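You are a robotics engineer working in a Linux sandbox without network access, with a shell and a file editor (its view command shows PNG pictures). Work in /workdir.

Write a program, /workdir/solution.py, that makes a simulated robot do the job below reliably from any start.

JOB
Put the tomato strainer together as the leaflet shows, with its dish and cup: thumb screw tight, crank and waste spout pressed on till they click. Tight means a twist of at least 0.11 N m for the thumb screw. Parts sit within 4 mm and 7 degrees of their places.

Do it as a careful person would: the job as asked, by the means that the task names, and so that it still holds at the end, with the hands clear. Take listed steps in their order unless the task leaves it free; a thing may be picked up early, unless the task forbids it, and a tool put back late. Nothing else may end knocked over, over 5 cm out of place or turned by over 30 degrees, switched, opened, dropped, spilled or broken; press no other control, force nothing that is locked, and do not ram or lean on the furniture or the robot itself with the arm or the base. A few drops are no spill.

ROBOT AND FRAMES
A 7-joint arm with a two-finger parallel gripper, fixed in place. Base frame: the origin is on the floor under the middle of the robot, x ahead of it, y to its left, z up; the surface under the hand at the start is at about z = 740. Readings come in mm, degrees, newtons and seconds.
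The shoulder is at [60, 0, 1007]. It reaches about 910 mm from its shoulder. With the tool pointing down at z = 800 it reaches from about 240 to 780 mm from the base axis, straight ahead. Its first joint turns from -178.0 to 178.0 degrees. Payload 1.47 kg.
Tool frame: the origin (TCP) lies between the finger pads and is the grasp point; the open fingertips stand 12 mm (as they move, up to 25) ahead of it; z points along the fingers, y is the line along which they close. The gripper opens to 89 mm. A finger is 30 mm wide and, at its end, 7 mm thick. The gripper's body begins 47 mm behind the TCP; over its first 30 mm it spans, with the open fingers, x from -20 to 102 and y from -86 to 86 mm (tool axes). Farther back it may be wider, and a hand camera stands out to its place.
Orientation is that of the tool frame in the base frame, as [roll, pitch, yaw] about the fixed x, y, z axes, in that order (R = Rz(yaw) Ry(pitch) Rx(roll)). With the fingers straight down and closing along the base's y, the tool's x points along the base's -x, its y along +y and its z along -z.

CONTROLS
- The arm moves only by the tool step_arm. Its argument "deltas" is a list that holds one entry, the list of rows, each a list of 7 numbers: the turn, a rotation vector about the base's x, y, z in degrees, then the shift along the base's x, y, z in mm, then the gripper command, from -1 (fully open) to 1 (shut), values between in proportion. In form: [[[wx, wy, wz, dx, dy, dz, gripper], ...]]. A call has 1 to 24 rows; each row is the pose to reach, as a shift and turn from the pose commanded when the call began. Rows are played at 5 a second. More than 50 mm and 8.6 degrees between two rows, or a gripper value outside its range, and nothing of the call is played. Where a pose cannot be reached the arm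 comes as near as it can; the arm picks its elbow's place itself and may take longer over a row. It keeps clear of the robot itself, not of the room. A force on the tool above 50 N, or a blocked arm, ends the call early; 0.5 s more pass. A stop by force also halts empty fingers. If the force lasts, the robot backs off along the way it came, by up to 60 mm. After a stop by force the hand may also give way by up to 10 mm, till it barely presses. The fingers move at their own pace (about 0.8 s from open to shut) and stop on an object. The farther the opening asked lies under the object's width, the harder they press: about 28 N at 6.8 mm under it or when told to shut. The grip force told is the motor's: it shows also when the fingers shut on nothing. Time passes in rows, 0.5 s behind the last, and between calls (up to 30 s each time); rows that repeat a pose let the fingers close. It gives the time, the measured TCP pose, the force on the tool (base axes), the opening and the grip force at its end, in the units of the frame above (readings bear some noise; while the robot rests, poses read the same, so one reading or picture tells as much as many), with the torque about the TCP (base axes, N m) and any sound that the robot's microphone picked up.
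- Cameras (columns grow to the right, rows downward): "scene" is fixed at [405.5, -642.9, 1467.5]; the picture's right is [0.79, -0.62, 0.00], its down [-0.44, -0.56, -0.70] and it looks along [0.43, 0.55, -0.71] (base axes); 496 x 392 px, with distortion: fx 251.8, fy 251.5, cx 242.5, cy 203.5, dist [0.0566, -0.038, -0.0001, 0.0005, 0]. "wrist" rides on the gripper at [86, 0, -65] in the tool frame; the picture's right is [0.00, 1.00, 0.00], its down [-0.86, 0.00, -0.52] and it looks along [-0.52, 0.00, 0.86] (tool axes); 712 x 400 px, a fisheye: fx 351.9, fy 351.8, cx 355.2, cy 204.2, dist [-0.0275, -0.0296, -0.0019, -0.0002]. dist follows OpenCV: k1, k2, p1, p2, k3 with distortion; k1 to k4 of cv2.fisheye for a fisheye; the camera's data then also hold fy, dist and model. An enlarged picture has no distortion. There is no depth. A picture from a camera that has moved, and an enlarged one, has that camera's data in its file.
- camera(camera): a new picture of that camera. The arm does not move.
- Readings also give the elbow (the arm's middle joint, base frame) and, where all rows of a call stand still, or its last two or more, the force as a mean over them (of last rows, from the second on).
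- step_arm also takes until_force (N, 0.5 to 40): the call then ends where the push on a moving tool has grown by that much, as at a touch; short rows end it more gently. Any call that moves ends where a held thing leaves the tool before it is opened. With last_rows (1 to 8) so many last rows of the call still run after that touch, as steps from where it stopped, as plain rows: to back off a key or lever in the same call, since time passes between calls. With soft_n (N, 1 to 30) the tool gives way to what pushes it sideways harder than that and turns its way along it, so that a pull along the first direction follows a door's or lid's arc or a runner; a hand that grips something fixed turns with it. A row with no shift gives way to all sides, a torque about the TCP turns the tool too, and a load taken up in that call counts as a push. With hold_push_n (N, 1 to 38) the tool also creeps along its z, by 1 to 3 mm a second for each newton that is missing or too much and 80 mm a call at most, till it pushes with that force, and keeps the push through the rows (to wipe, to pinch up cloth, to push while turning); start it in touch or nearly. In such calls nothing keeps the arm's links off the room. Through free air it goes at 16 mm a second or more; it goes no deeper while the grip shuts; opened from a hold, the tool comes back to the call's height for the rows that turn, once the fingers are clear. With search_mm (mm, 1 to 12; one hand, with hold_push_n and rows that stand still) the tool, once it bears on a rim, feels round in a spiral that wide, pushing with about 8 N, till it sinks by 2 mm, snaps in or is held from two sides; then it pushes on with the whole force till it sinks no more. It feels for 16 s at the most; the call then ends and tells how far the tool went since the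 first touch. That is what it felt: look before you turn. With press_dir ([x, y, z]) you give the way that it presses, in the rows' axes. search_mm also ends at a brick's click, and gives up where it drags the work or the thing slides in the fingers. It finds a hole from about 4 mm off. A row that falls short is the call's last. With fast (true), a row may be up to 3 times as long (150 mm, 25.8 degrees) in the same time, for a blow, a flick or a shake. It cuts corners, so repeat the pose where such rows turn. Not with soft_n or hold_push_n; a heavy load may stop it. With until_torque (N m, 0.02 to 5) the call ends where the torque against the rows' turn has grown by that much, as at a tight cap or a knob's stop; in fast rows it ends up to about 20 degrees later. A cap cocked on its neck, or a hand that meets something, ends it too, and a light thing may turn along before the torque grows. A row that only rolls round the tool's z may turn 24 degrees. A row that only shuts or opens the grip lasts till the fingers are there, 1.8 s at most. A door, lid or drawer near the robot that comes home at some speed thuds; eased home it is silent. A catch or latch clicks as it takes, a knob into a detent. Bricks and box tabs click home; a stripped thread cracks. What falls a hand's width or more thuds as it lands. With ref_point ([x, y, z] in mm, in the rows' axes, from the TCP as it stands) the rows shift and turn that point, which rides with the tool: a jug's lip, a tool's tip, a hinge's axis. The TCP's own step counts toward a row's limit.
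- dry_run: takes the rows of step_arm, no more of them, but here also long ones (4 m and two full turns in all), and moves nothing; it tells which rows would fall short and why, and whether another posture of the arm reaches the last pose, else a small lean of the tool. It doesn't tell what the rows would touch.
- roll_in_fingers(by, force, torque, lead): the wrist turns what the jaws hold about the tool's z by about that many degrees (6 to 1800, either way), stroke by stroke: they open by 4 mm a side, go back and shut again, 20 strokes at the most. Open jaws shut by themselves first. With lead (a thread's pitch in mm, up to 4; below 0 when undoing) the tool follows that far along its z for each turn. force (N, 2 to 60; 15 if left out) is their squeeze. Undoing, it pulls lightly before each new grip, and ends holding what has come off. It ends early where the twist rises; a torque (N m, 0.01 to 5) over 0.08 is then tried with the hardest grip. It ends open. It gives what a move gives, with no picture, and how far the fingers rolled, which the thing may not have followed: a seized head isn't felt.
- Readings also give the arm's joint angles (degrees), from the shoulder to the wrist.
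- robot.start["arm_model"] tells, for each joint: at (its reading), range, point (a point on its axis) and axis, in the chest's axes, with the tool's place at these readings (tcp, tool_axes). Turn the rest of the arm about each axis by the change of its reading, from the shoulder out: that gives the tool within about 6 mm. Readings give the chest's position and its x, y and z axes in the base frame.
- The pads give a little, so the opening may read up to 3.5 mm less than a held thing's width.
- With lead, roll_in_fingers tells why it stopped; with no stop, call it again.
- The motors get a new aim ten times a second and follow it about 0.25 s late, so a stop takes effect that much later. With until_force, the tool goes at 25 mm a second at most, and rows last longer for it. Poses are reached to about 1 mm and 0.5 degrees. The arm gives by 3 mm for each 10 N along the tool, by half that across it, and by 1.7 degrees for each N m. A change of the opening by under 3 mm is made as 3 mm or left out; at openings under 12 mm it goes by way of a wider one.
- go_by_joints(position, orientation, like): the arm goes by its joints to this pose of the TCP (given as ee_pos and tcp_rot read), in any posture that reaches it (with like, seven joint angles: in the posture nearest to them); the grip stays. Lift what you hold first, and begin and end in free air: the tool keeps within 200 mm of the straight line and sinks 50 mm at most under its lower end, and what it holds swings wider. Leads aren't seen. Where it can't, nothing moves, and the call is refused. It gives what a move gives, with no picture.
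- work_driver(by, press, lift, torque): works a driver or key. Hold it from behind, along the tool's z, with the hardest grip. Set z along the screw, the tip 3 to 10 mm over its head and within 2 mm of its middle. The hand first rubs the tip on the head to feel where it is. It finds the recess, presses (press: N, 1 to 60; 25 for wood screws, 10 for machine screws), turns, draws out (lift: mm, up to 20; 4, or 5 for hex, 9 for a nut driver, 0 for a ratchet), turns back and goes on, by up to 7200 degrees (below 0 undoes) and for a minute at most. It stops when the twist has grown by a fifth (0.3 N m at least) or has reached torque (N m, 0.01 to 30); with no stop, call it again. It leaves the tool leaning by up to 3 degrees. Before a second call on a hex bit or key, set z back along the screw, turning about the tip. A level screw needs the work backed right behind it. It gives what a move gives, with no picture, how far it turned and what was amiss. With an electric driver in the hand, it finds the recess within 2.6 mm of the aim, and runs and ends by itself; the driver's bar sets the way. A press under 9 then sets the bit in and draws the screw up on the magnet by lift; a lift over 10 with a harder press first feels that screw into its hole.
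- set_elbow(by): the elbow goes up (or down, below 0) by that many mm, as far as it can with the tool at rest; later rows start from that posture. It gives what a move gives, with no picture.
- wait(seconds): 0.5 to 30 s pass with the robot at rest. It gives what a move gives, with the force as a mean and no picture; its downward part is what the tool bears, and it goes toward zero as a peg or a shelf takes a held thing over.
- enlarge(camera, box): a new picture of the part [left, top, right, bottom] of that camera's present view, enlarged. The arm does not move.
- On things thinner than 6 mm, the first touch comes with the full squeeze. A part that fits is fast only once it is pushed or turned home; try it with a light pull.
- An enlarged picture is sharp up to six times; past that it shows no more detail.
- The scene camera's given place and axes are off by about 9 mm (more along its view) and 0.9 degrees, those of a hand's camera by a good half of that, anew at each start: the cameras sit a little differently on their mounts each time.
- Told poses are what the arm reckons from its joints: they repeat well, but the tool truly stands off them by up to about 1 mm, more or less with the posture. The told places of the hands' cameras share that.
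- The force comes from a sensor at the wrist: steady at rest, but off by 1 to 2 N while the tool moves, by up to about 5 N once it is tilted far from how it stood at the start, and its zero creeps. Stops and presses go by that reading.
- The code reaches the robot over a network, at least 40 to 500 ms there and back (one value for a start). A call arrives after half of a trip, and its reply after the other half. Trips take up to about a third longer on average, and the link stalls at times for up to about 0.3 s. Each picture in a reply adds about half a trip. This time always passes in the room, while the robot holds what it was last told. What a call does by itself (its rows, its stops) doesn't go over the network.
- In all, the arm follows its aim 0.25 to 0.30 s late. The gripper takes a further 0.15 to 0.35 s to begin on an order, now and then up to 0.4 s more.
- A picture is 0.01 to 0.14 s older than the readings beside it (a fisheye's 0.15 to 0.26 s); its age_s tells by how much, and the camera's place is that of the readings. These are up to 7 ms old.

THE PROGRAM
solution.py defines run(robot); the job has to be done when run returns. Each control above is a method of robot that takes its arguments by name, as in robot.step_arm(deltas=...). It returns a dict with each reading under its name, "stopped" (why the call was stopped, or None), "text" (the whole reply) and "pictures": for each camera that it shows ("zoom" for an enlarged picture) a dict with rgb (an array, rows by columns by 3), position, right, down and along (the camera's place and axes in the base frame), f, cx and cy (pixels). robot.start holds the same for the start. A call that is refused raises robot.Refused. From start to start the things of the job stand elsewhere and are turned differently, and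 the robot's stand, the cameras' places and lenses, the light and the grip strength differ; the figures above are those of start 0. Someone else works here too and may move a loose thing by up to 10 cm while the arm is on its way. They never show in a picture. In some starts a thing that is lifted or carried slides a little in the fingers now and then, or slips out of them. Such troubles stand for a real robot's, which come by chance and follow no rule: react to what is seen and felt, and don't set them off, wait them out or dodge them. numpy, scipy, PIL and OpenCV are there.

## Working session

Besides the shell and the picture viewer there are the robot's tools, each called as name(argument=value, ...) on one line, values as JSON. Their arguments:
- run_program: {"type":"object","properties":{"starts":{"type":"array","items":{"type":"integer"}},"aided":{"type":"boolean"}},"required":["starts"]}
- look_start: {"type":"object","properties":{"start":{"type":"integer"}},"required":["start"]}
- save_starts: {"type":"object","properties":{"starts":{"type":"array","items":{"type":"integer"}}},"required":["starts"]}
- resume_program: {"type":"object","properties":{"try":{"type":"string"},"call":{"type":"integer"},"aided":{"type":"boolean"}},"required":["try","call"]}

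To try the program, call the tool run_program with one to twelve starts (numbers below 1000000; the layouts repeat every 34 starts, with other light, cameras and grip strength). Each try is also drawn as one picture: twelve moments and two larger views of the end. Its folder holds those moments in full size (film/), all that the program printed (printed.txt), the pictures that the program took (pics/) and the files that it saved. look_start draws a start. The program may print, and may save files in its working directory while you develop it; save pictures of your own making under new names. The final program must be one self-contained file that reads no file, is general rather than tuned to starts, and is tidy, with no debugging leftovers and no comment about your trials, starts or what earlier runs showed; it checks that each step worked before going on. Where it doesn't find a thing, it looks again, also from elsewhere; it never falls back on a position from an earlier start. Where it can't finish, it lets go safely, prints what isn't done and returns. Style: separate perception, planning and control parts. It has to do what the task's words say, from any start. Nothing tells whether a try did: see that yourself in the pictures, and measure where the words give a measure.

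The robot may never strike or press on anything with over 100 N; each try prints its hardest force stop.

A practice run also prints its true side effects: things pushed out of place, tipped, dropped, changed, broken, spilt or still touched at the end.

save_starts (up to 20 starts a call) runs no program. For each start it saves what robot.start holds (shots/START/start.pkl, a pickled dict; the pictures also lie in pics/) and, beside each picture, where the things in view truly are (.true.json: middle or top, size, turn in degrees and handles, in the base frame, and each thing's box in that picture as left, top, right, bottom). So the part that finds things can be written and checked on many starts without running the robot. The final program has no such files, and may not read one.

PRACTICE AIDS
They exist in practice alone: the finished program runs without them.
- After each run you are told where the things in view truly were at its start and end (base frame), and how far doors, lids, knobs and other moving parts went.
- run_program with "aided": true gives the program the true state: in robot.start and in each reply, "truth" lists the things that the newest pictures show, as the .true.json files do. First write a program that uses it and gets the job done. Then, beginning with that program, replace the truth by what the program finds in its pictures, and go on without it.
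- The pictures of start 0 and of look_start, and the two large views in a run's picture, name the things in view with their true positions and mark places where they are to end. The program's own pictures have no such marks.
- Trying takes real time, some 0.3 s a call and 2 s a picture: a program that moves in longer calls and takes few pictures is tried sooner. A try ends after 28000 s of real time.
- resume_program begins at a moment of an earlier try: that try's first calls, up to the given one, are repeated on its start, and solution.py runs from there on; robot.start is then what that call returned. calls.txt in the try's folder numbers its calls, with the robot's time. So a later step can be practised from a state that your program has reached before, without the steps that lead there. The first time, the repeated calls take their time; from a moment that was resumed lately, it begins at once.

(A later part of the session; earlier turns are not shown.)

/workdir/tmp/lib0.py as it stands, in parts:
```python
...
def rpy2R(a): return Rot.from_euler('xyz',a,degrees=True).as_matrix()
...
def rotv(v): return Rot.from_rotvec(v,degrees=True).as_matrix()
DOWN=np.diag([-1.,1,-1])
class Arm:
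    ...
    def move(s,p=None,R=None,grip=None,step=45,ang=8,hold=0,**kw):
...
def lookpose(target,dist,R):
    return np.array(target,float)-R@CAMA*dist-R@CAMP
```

run_program(starts=[0], aided=true)

```text
start 0: the program ran to its end; ended at 7 s after 14 calls; force stops 0; side effects: none; picture: runs/004_start0/film.png
truly, at the start (base frame, mm): pulp dish middle [632.0, -317.0, 761.0], turned -166.0 degrees; skins cup middle [684.0, -179.0, 766.0], turned 142.0 degrees; strainer auger middle [466.0, 24.0, 787.0], turned -84.0 degrees; strainer screen middle [488.0, -188.0, 786.0], turned -84.0 degrees; shaft bushing middle [451.0, 181.0, 786.0], turned -84.0 degrees; strainer hopper middle [690.0, 402.0, 784.0], turned 4.0 degrees; strainer plunger middle [647.0, 278.0, 804.0], turned 173.0 degrees; thumb screw middle [529.0, 583.0, 752.0], turned -28.0 degrees; strainer crank middle [482.0, 343.0, 751.0], turned -173.0 degrees; waste spout middle [500.0, -313.0, 786.0], turned -111.0 degrees; drying rest middle [476.0, -72.0, 763.0], turned -84.0 degrees
truly, at the end (base frame, mm): pulp dish middle [632.0, -317.0, 761.0], turned -166.0 degrees; skins cup middle [684.0, -179.0, 766.0], turned 142.0 degrees; strainer auger middle [466.0, 24.0, 787.0], turned -84.0 degrees; strainer screen middle [488.0, -188.0, 786.0], turned -84.0 degrees; shaft bushing middle [451.0, 181.0, 786.0], turned -84.0 degrees; strainer hopper middle [690.0, 402.0, 784.0], turned 4.0 degrees; strainer crank middle [482.0, 343.0, 751.0], turned -173.0 degrees; waste spout middle [500.0, -313.0, 786.0], turned -111.0 degrees; drying rest middle [476.0, -72.0, 763.0], turned -84.0 degrees; tomato strainer leaflet middle [879.0, -259.0, 873.0], turned -103.0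 degrees
clock: 2.5
ee_pos: [604.1, -196.0, 1063.5]
tcp_rot: [179.8, 45.0, 166.8]
ft_force: [0.1, 0.2, 0.3]
mean force: [0.99, -0.06, 0.68]
wrist_torque: [0.0, 0.06, -0.03]
finger_gap: 88.8
finger_force: 0.0
joint angles: [78.9, -73.7, -67.6, 121.3, -93.3, 64.7, -137.0]
elbow: [55.0, -279.9, 1108.0]
joints allow a turn about the tool's z of: [310.0, -30.0]
chest position: [0.0, -0.1, 1007.0]
chest axes: [[1.0, 0.0, 0.0], [0.0, 1.0, 0.0], [0.0, 0.0, 1.0]]
[{'name': 'pulp dish', 'centre': [632.0, -317.0, 761.0], 'size': [90.0, 108.0, 42.0], 'yaw': -166.0, 'tilt': 0, 'foot_top_z': [740.0, 782.0]}, {'name': 'skins cup', 'centre': [684.0, -179.0, 766.0], 'size': [56.0, 55.0, 52.0], 'yaw': 142.0, 'tilt': 0, 'foot_top_z': [740.0, 792.0]}, {'name': 'strainer auger', 'centre': [466.0, 24.0, 787.0], 'size': [38.0, 38.0, 227.0], 'yaw': -84.0, 'tilt': 90, 'foot_top_z': [768.0, 806.0]}, {'name': 'strainer screen', 'centre': [488.0, -188.0, 786.0], 'size': [50.0, 50.0, 110.0], 'yaw': -84.0, 'tilt': 90, 'foot_top_z': [761.0, 811.0]}, {'name': 'shaft bushing', 'centre': [451.0, 181.0, 786.0], 'size': [32.0, 32.0, 21.0], 'yaw': -84.0, 'tilt': 90, 'foot_top_z': [770.0, 802.0]}, {'name': 'strainer hopper', 'centre': [690.0, 402.0, 784.0], 'size': [117.0, 117.0, 88.0], 'yaw': 4.0, 'tilt': 0, 'foot_top_z': [740.0, 828.0]}, {'name': 'strainer plunger', 'centre': [647.0, 278.0, 804.0], 'size': [39.0, 39.0, 129.0], 'yaw': 173.0, 'tilt': 0, 'foot_top_z': [740.0, 869.0]}, {'name': 'thumb screw', 'centre': [529.0, 583.0, 752.0], 'size': [25.0, 25.0, 38.0], 'yaw': -28.0, 'tilt': 90, 'foot_top_z': [740.0, 765.0]}, {'name': 'strainer crank', 'centre': [482.0, 343.0, 751.0], 'size': [90.0, 22.0, 72.0], 'yaw': -173.0, 'tilt': 90, 'foot_top_z': [740.0, 762.0]}, {'name': 'waste spout', 'centre': [500.0,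 -313.0, 786.0], 'size': [36.0, 36.0, 50.0], 'yaw': -111.0, 'tilt': 90, 'foot_top_z': [768.0, 804.0]}, {'name': 'drying rest', 'centre': [476.0, -72.0, 763.0], 'size': [555.0, 64.0, 46.0], 'yaw': -84.0, 'tilt': 0, 'foot_top_z': [740.0, 786.0]}, {'name': 'tomato strainer leaflet', 'centre': [879.0, -259.0, 873.0], 'size': [420.0, 193.0, 265.0], 'yaw': -103.0, 'tilt': 0, 'foot_top_z': [740.0, 1005.0]}]
```

```bash
cd /workdir; ls runs/004_start0/pics; python3 -c "
import cv2,glob,numpy as np
fs=sorted(glob.glob('runs/004_start0/pics/*zoom.png'))
ims=[cv2.imread(f) for f in fs]; print([i.shape for i in ims])
ims=[cv2.resize(i,(650,400)) for i in ims]
m=np.vstack([np.hstack(ims[i*3:i*3+3]) for i in range(4)])
cv2.imwrite('tmp/m.png',m[::-1,::-1])
cv2.imwrite('tmp/w.png',cv2.resize(cv2.imread('runs/004_start0/pics/002_wrist.png')[::-1,::-1],None,fx=2,fy=2,interpolation=cv2.INTER_CUBIC))
"
```

```text
000_scene.json
000_scene.png
000_wrist.json
000_wrist.png
002_wrist.json
002_wrist.png
003_zoom.json
003_zoom.png
004_zoom.json
004_zoom.png
005_zoom.json
005_zoom.png
006_zoom.json
006_zoom.png
007_zoom.json
007_zoom.png
008_zoom.json
008_zoom.png
009_zoom.json
009_zoom.png
011_zoom.json
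011_zoom.png
012_zoom.json
012_zoom.png
013_zoom.json
013_zoom.png
014_zoom.json
014_zoom.png
015_zoom.json
015_zoom.png
[(712, 712, 3), (712, 712, 3), (712, 712, 3), (712, 712, 3), (712, 712, 3), (712, 712, 3), (712, 712, 3), (712, 712, 3), (712, 712, 3), (712, 712, 3), (712, 712, 3), (712, 712, 3)]
```

View /workdir/tmp/m.png

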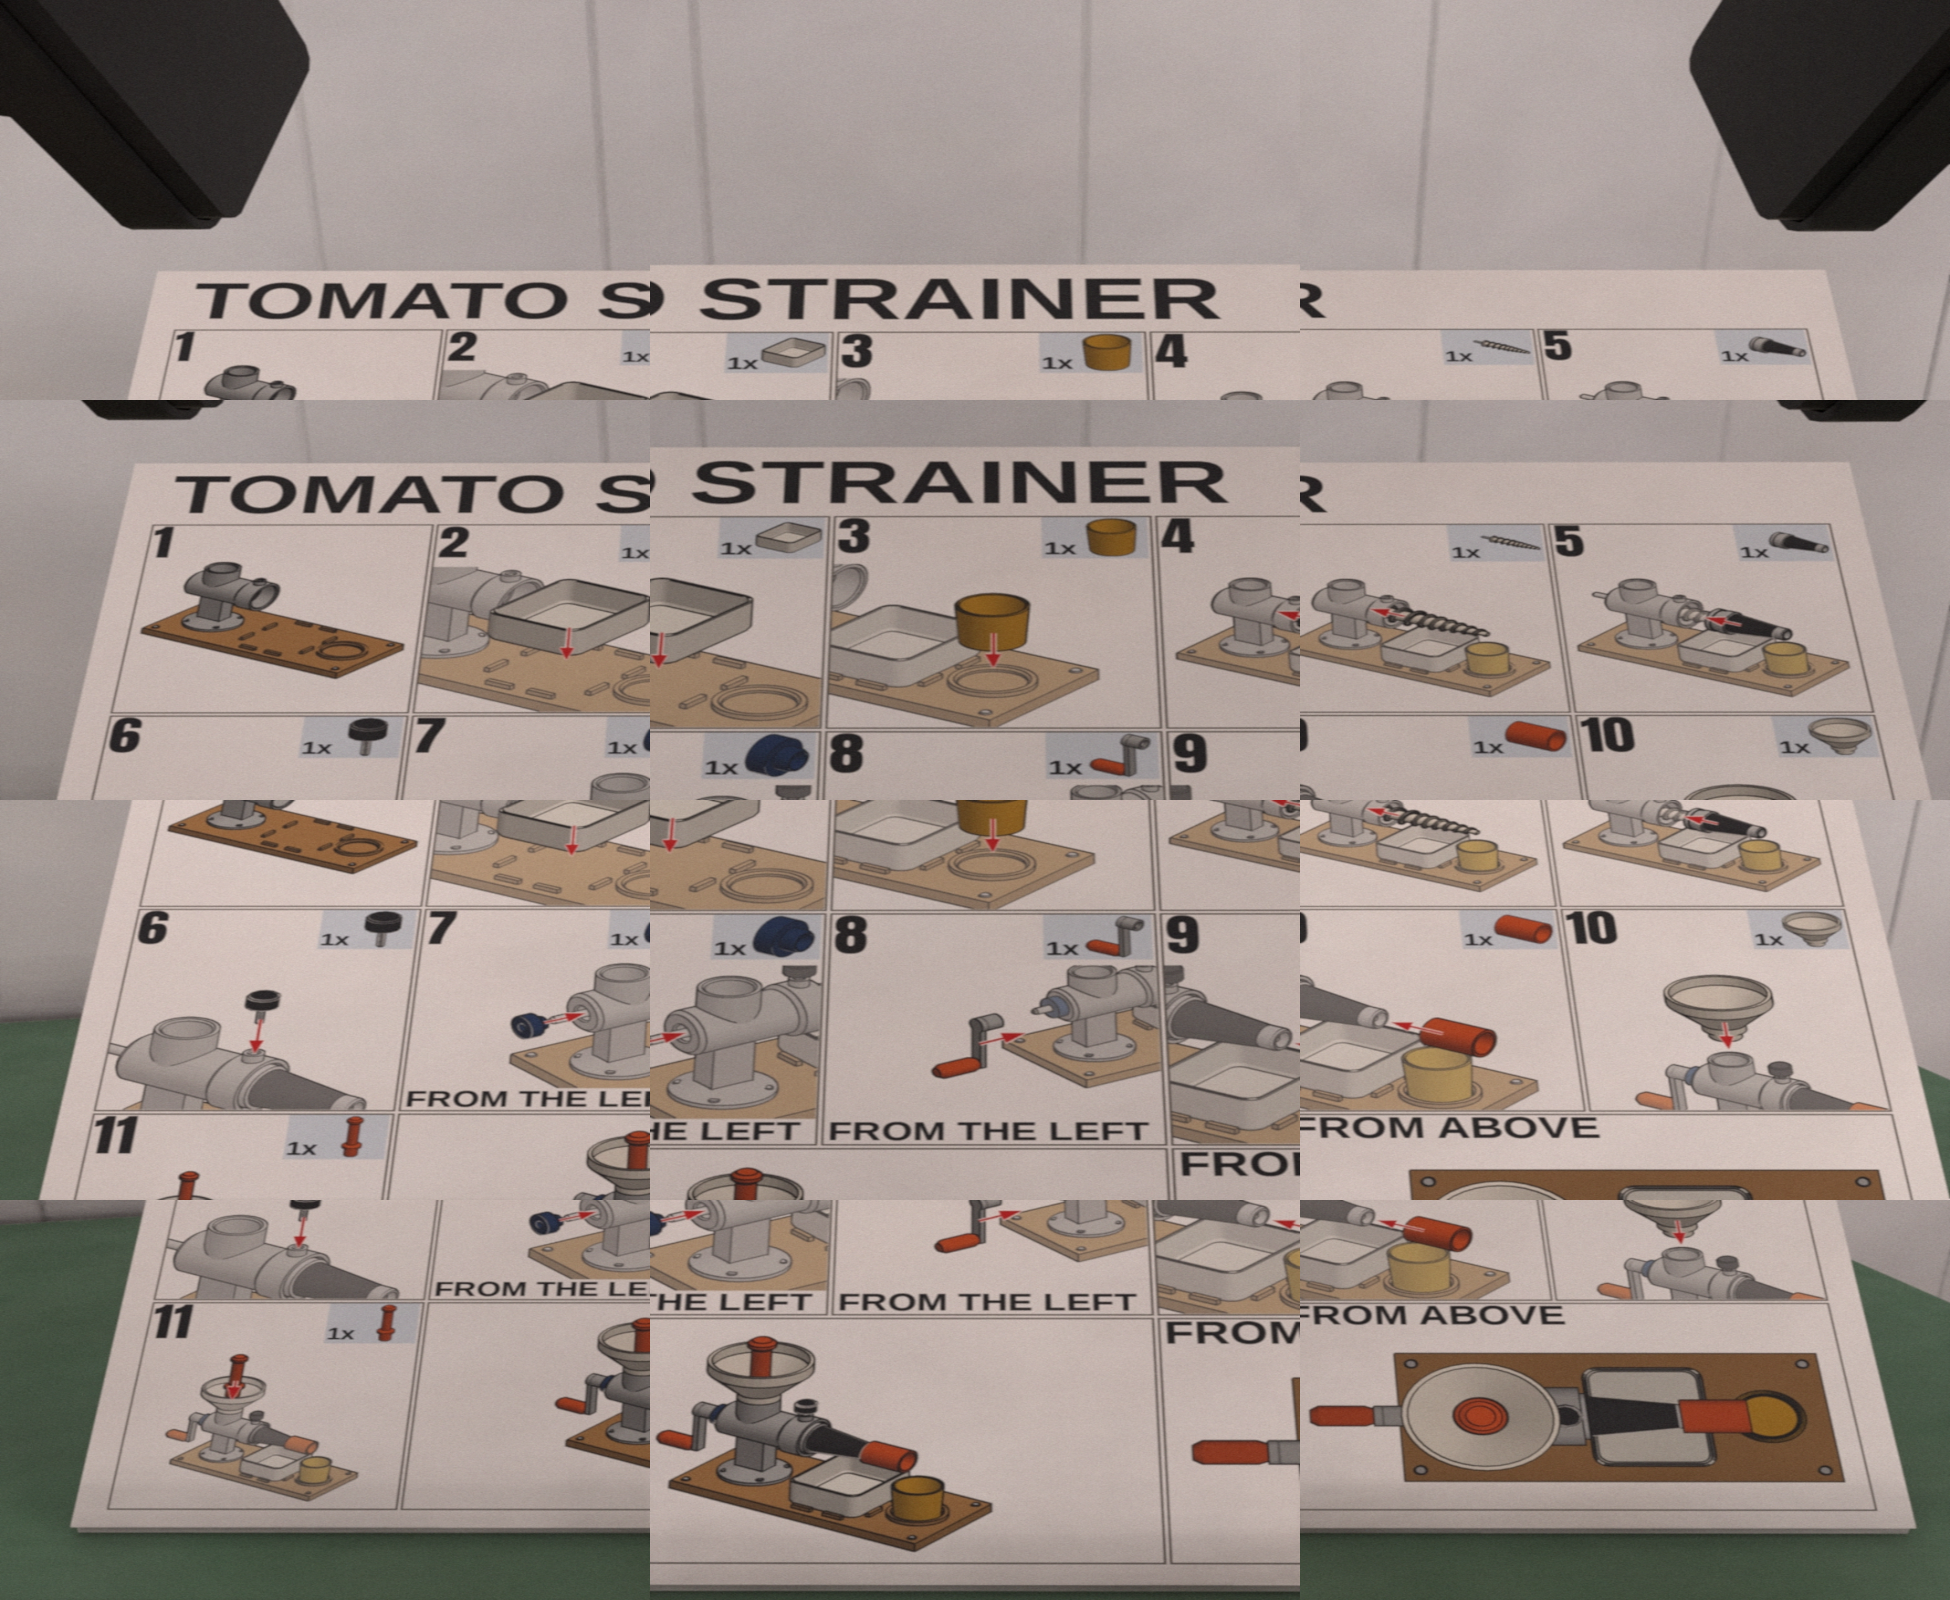

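View /workdir/tmp/w.png

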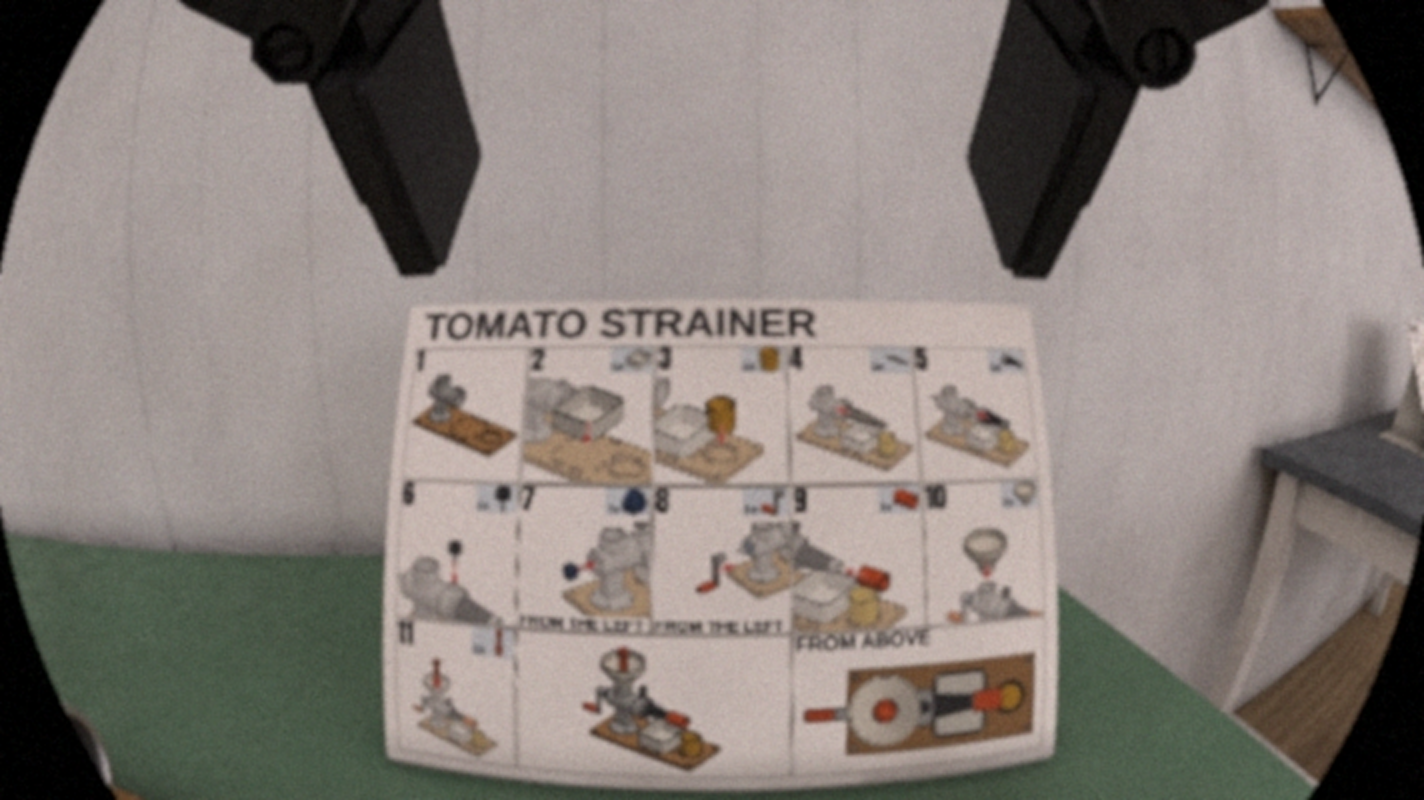

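```bash
cd /workdir; cat >> tmp/lib0.py <<'E'
def project(pic,P):
    P=np.atleast_2d(np.asarray(P,float))-np.asarray(pic['position'])
    c=np.stack([P@np.asarray(pic['right']),P@np.asarray(pic['down']),P@np.asarray(pic['along'])],1)
    m=pic.get('model'); f=pic['f']; fy=pic.get('fy',f)
    if m=='fisheye':
        r=np.hypot(c[:,0],c[:,1]); th=np.arctan2(r,c[:,2]); k=pic['dist']
        td=th*(1+k[0]*th**2+k[1]*th**4+k[2]*th**6+k[3]*th**8); s=td/np.maximum(r,1e-9)
        x,y=c[:,0]*s,c[:,1]*s
    else:
        x,y=c[:,0]/c[:,2],c[:,1]/c[:,2]
        if m=='radial':
            k1,k2,p1,p2,k3=pic['dist']; r2=x*x+y*y; g=1+k1*r2+k2*r2**2+k3*r2**3
            x,y=x*g+2*p1*x*y+p2*(r2+2*x*x),y*g+p1*(r2+2*y*y)+2*p2*x*y
    return np.stack([pic['cx']+f*x,pic['cy']+fy*y],1)
def wristcam(a):
    w=dict(a.r.start['pictures']['wrist']); R0=rpy2R(a.r.start['tcp_rot']); p0=np.array(a.r.start['ee_pos'])
    R=rpy2R(a.last['tcp_rot']); p=np.array(a.last['ee_pos'])
    w['position']=p+R@R0.T@(w['position']-p0)
    for k in('right','down','along'): w[k]=R@R0.T@w[k]
    return w
def zoom(a,P,size,tag=None):
    w=wristcam(a); c=project(w,P)[0]; h=max(59,size/2/np.linalg.norm(np.array(P)-w['position'])*w['f'])
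    h=min(h,199); c=np.clip(c,[h,h],[711-h,399-h])
    r=a.r.enlarge(camera='wrist',box=[int(c[0]-h),int(c[1]-h),int(c[0]+h),int(c[1]+h)])
    if tag: pickle.dump((r['pictures']['zoom'],a.last['ee_pos'],a.last['tcp_rot']),open(tag+'.pkl','wb')); cv2.imwrite(tag+'.png',r['pictures']['zoom']['rgb'][:,:,::-1])
    return r['pictures']['zoom']
def toolR(yaw,pitch=0,roll=0): return rotv([0,0,yaw])@rotv([roll,0,0])@rotv([0,-pitch,0])@DOWN
E
cat tmp/lib0.py > solution.py; cat >> solution.py <<'E'
def run(robot):
    a=Arm(robot)
    def look(P,dist,R,size,tag):
        p=lookpose(P,dist,R)
        r=a.move(p,R,hold=2); print(tag,p.round(),r['ee_pos'],r['joint angles'])
        zoom(a,P,size,tag)
    R=toolR(0,-31)
    look([500,-313,786],260,R,100,'spout_top')
    look([488,-188,786],260,R,140,'screen_top')
    look([472,-30,786],260,R,140,'auger_top1')
    look([460,80,786],260,R,140,'auger_top2')
    look([451,181,786],260,R,100,'bush_top')
    look([482,343,751],260,R,140,'crank_top')
    look([510,480,760],260,R,160,'block_top')
    look([529,583,752],260,R,80,'screw_top')
    a.move(a.p+[0,0,100])
    look([690,402,800],300,toolR(0,-15),160,'hopper_top')
    look([647,278,800],330,toolR(0,0),170,'plunger')
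    look([650,130,850],300,toolR(0,-20),200,'body_top')
    look([640,-30,760],330,toolR(0,-20),200,'board_top')
    look([632,-317,760],330,toolR(0,-20),200,'dish_top')
    look([684,-179,760],330,toolR(0,-20),100,'cup_top')
E
```

```text
(no output)
```

run_program(starts=[0], aided=true)

```text
start 0: the program ran to its end; ended at 31 s after 29 calls; force stops 0; side effects: none; picture: runs/005_start0/film.png
truly, at the start (base frame, mm): pulp dish middle [632.0, -317.0, 761.0], turned -166.0 degrees; skins cup middle [684.0, -179.0, 766.0], turned 142.0 degrees; strainer auger middle [466.0, 24.0, 787.0], turned -84.0 degrees; strainer screen middle [488.0, -188.0, 786.0], turned -84.0 degrees; shaft bushing middle [451.0, 181.0, 786.0], turned -84.0 degrees; strainer hopper middle [690.0, 402.0, 784.0], turned 4.0 degrees; strainer plunger middle [647.0, 278.0, 804.0], turned 173.0 degrees; thumb screw middle [529.0, 583.0, 752.0], turned -28.0 degrees; strainer crank middle [482.0, 343.0, 751.0], turned -173.0 degrees; waste spout middle [500.0, -313.0, 786.0], turned -111.0 degrees; drying rest middle [476.0, -72.0, 763.0], turned -84.0 degrees
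truly, at the end (base frame, mm): pulp dish middle [632.0, -317.0, 761.0], turned -166.0 degrees; skins cup middle [684.0, -179.0, 766.0], turned 142.0 degrees; strainer auger middle [466.0, 24.0, 787.0], turned -84.0 degrees; strainer screen middle [488.0, -188.0, 786.0], turned -84.0 degrees; shaft bushing middle [451.0, 181.0, 786.0], turned -84.0 degrees; strainer hopper middle [690.0, 402.0, 784.0], turned 4.0 degrees; strainer plunger middle [647.0, 278.0, 804.0], turned 173.0 degrees; thumb screw middle [529.0, 583.0, 752.0], turned -28.0 degrees; strainer crank middle [482.0, 343.0, 751.0], turned -173.0 degrees; waste spout middle [500.0, -313.0, 786.0], turned -111.0 degrees; drying rest middle [476.0, -72.0, 763.0], turned -84.0 degrees; tomato strainer leaflet middle [879.0, -259.0, 873.0], turned -103.0 degrees
spout_top [ 540. -313.  946.] [518.6, -277.1, 957.4] [119.8, -78.1, -71.8, 60.5, -85.8, 138.9, -175.4]
screen_top [ 528. -188.  946.] [507.3, -151.5, 957.7] [119.7, -83.5, -66.1, 79.0, -72.9, 139.5, -149.8]
auger_top1 [512. -30. 946.] [491.1, 6.6, 957.6] [128.6, -85.7, -65.7, 89.7, -61.1, 133.0, -125.4]
auger_top2 [500.  80. 946.] [479.1, 116.2, 957.5] [138.8, -85.0, -67.3, 91.1, -57.2, 126.5, -113.7]
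bush_top [491. 181. 946.] [470.1, 217.3, 957.6] [151.5, -83.1, -69.9, 86.4, -56.2, 121.1, -106.8]
crank_top [522. 343. 911.] [495.6, 351.3, 928.7] [175.4, -71.2, -92.2, 62.8, -47.5, 109.3, -114.7]
block_top [550. 480. 920.] [495.5, 351.1, 928.4] [175.3, -71.2, -92.2, 62.9, -47.5, 109.2, -114.7]
screw_top [569. 583. 912.] [495.5, 351.1, 928.5] [175.3, -71.2, -92.2, 62.9, -47.5, 109.2, -114.7]
hopper_top [ 673.  402. 1003.] [600.9, 168.6, 925.2] [148.7, -65.7, -91.7, 78.5, -57.2, 100.0, -130.8]
plunger [ 563.  278. 1018.] [489.7, 45.1, 940.0] [102.4, -67.5, -70.6, 125.7, -63.3, 88.7, -126.9]
body_top [ 651.  130. 1054.] [578.5, -103.5, 975.6] [122.8, -62.8, -87.1, 75.2, -57.0, 114.0, -156.3]
board_top [635. -30. 993.] [562.2, -263.3, 915.2] [113.0, -67.7, -92.6, 71.2, -65.8, 110.8, -174.0]
dish_top [ 627. -317.  993.] [561.7, -290.5, 914.9] [115.5, -82.7, -72.0, 66.4, -88.4, 125.1, -175.3]
cup_top [ 679. -179.  993.] [613.3, -153.2, 915.2] [128.7, -82.7, -72.2, 66.0, -84.5, 124.3, -160.6]
```

```bash
cd /workdir; ls runs/005_start0 ; cat > tmp/mont.py <<'E'
import sys,cv2,numpy as np
def mont(files,out,cols=3,size=660,labels=True):
    ims=[]
    for f in files:
        i=cv2.imread(f) if isinstance(f,str) else f
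        s=size/max(i.shape[:2]); i=cv2.resize(i,None,fx=s,fy=s,interpolation=cv2.INTER_AREA if s<1 else cv2.INTER_CUBIC)
        if labels and isinstance(f,str): cv2.putText(i,'/'.join(f.split('/')[-3:]),(4,16),0,0.5,(0,255,255),1)
        ims.append(i)
    H=max(i.shape[0] for i in ims); W=max(i.shape[1] for i in ims)
    rows=(len(ims)+cols-1)//cols; m=np.zeros((rows*H,cols*W,3),np.uint8)
    for k,i in enumerate(ims): m[k//cols*H:k//cols*H+i.shape[0],k%cols*W:k%cols*W+i.shape[1]]=i
    cv2.imwrite(out,m)
if __name__=='__main__':
    mont(sys.argv[3:],'/workdir/tmp/m.png',int(sys.argv[1]),int(sys.argv[2]))
E
cd runs/005_start0; python3 ../../tmp/mont.py 3 600 spout_top.png screen_top.png auger_top1.png auger_top2.png bush_top.png crank_top.png
```

```text
auger_top1.pkl
auger_top1.png
auger_top2.pkl
auger_top2.png
block_top.pkl
block_top.png
board_top.pkl
board_top.png
body_top.pkl
body_top.png
bush_top.pkl
bush_top.png
calls.txt
crank_top.pkl
crank_top.png
cup_top.pkl
cup_top.png
dish_top.pkl
dish_top.png
film
film.png
hopper_top.pkl
hopper_top.png
pics
plunger.pkl
plunger.png
printed.txt
screen_top.pkl
screen_top.png
screw_top.pkl
screw_top.png
solution.py
spout_top.pkl
spout_top.png
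```

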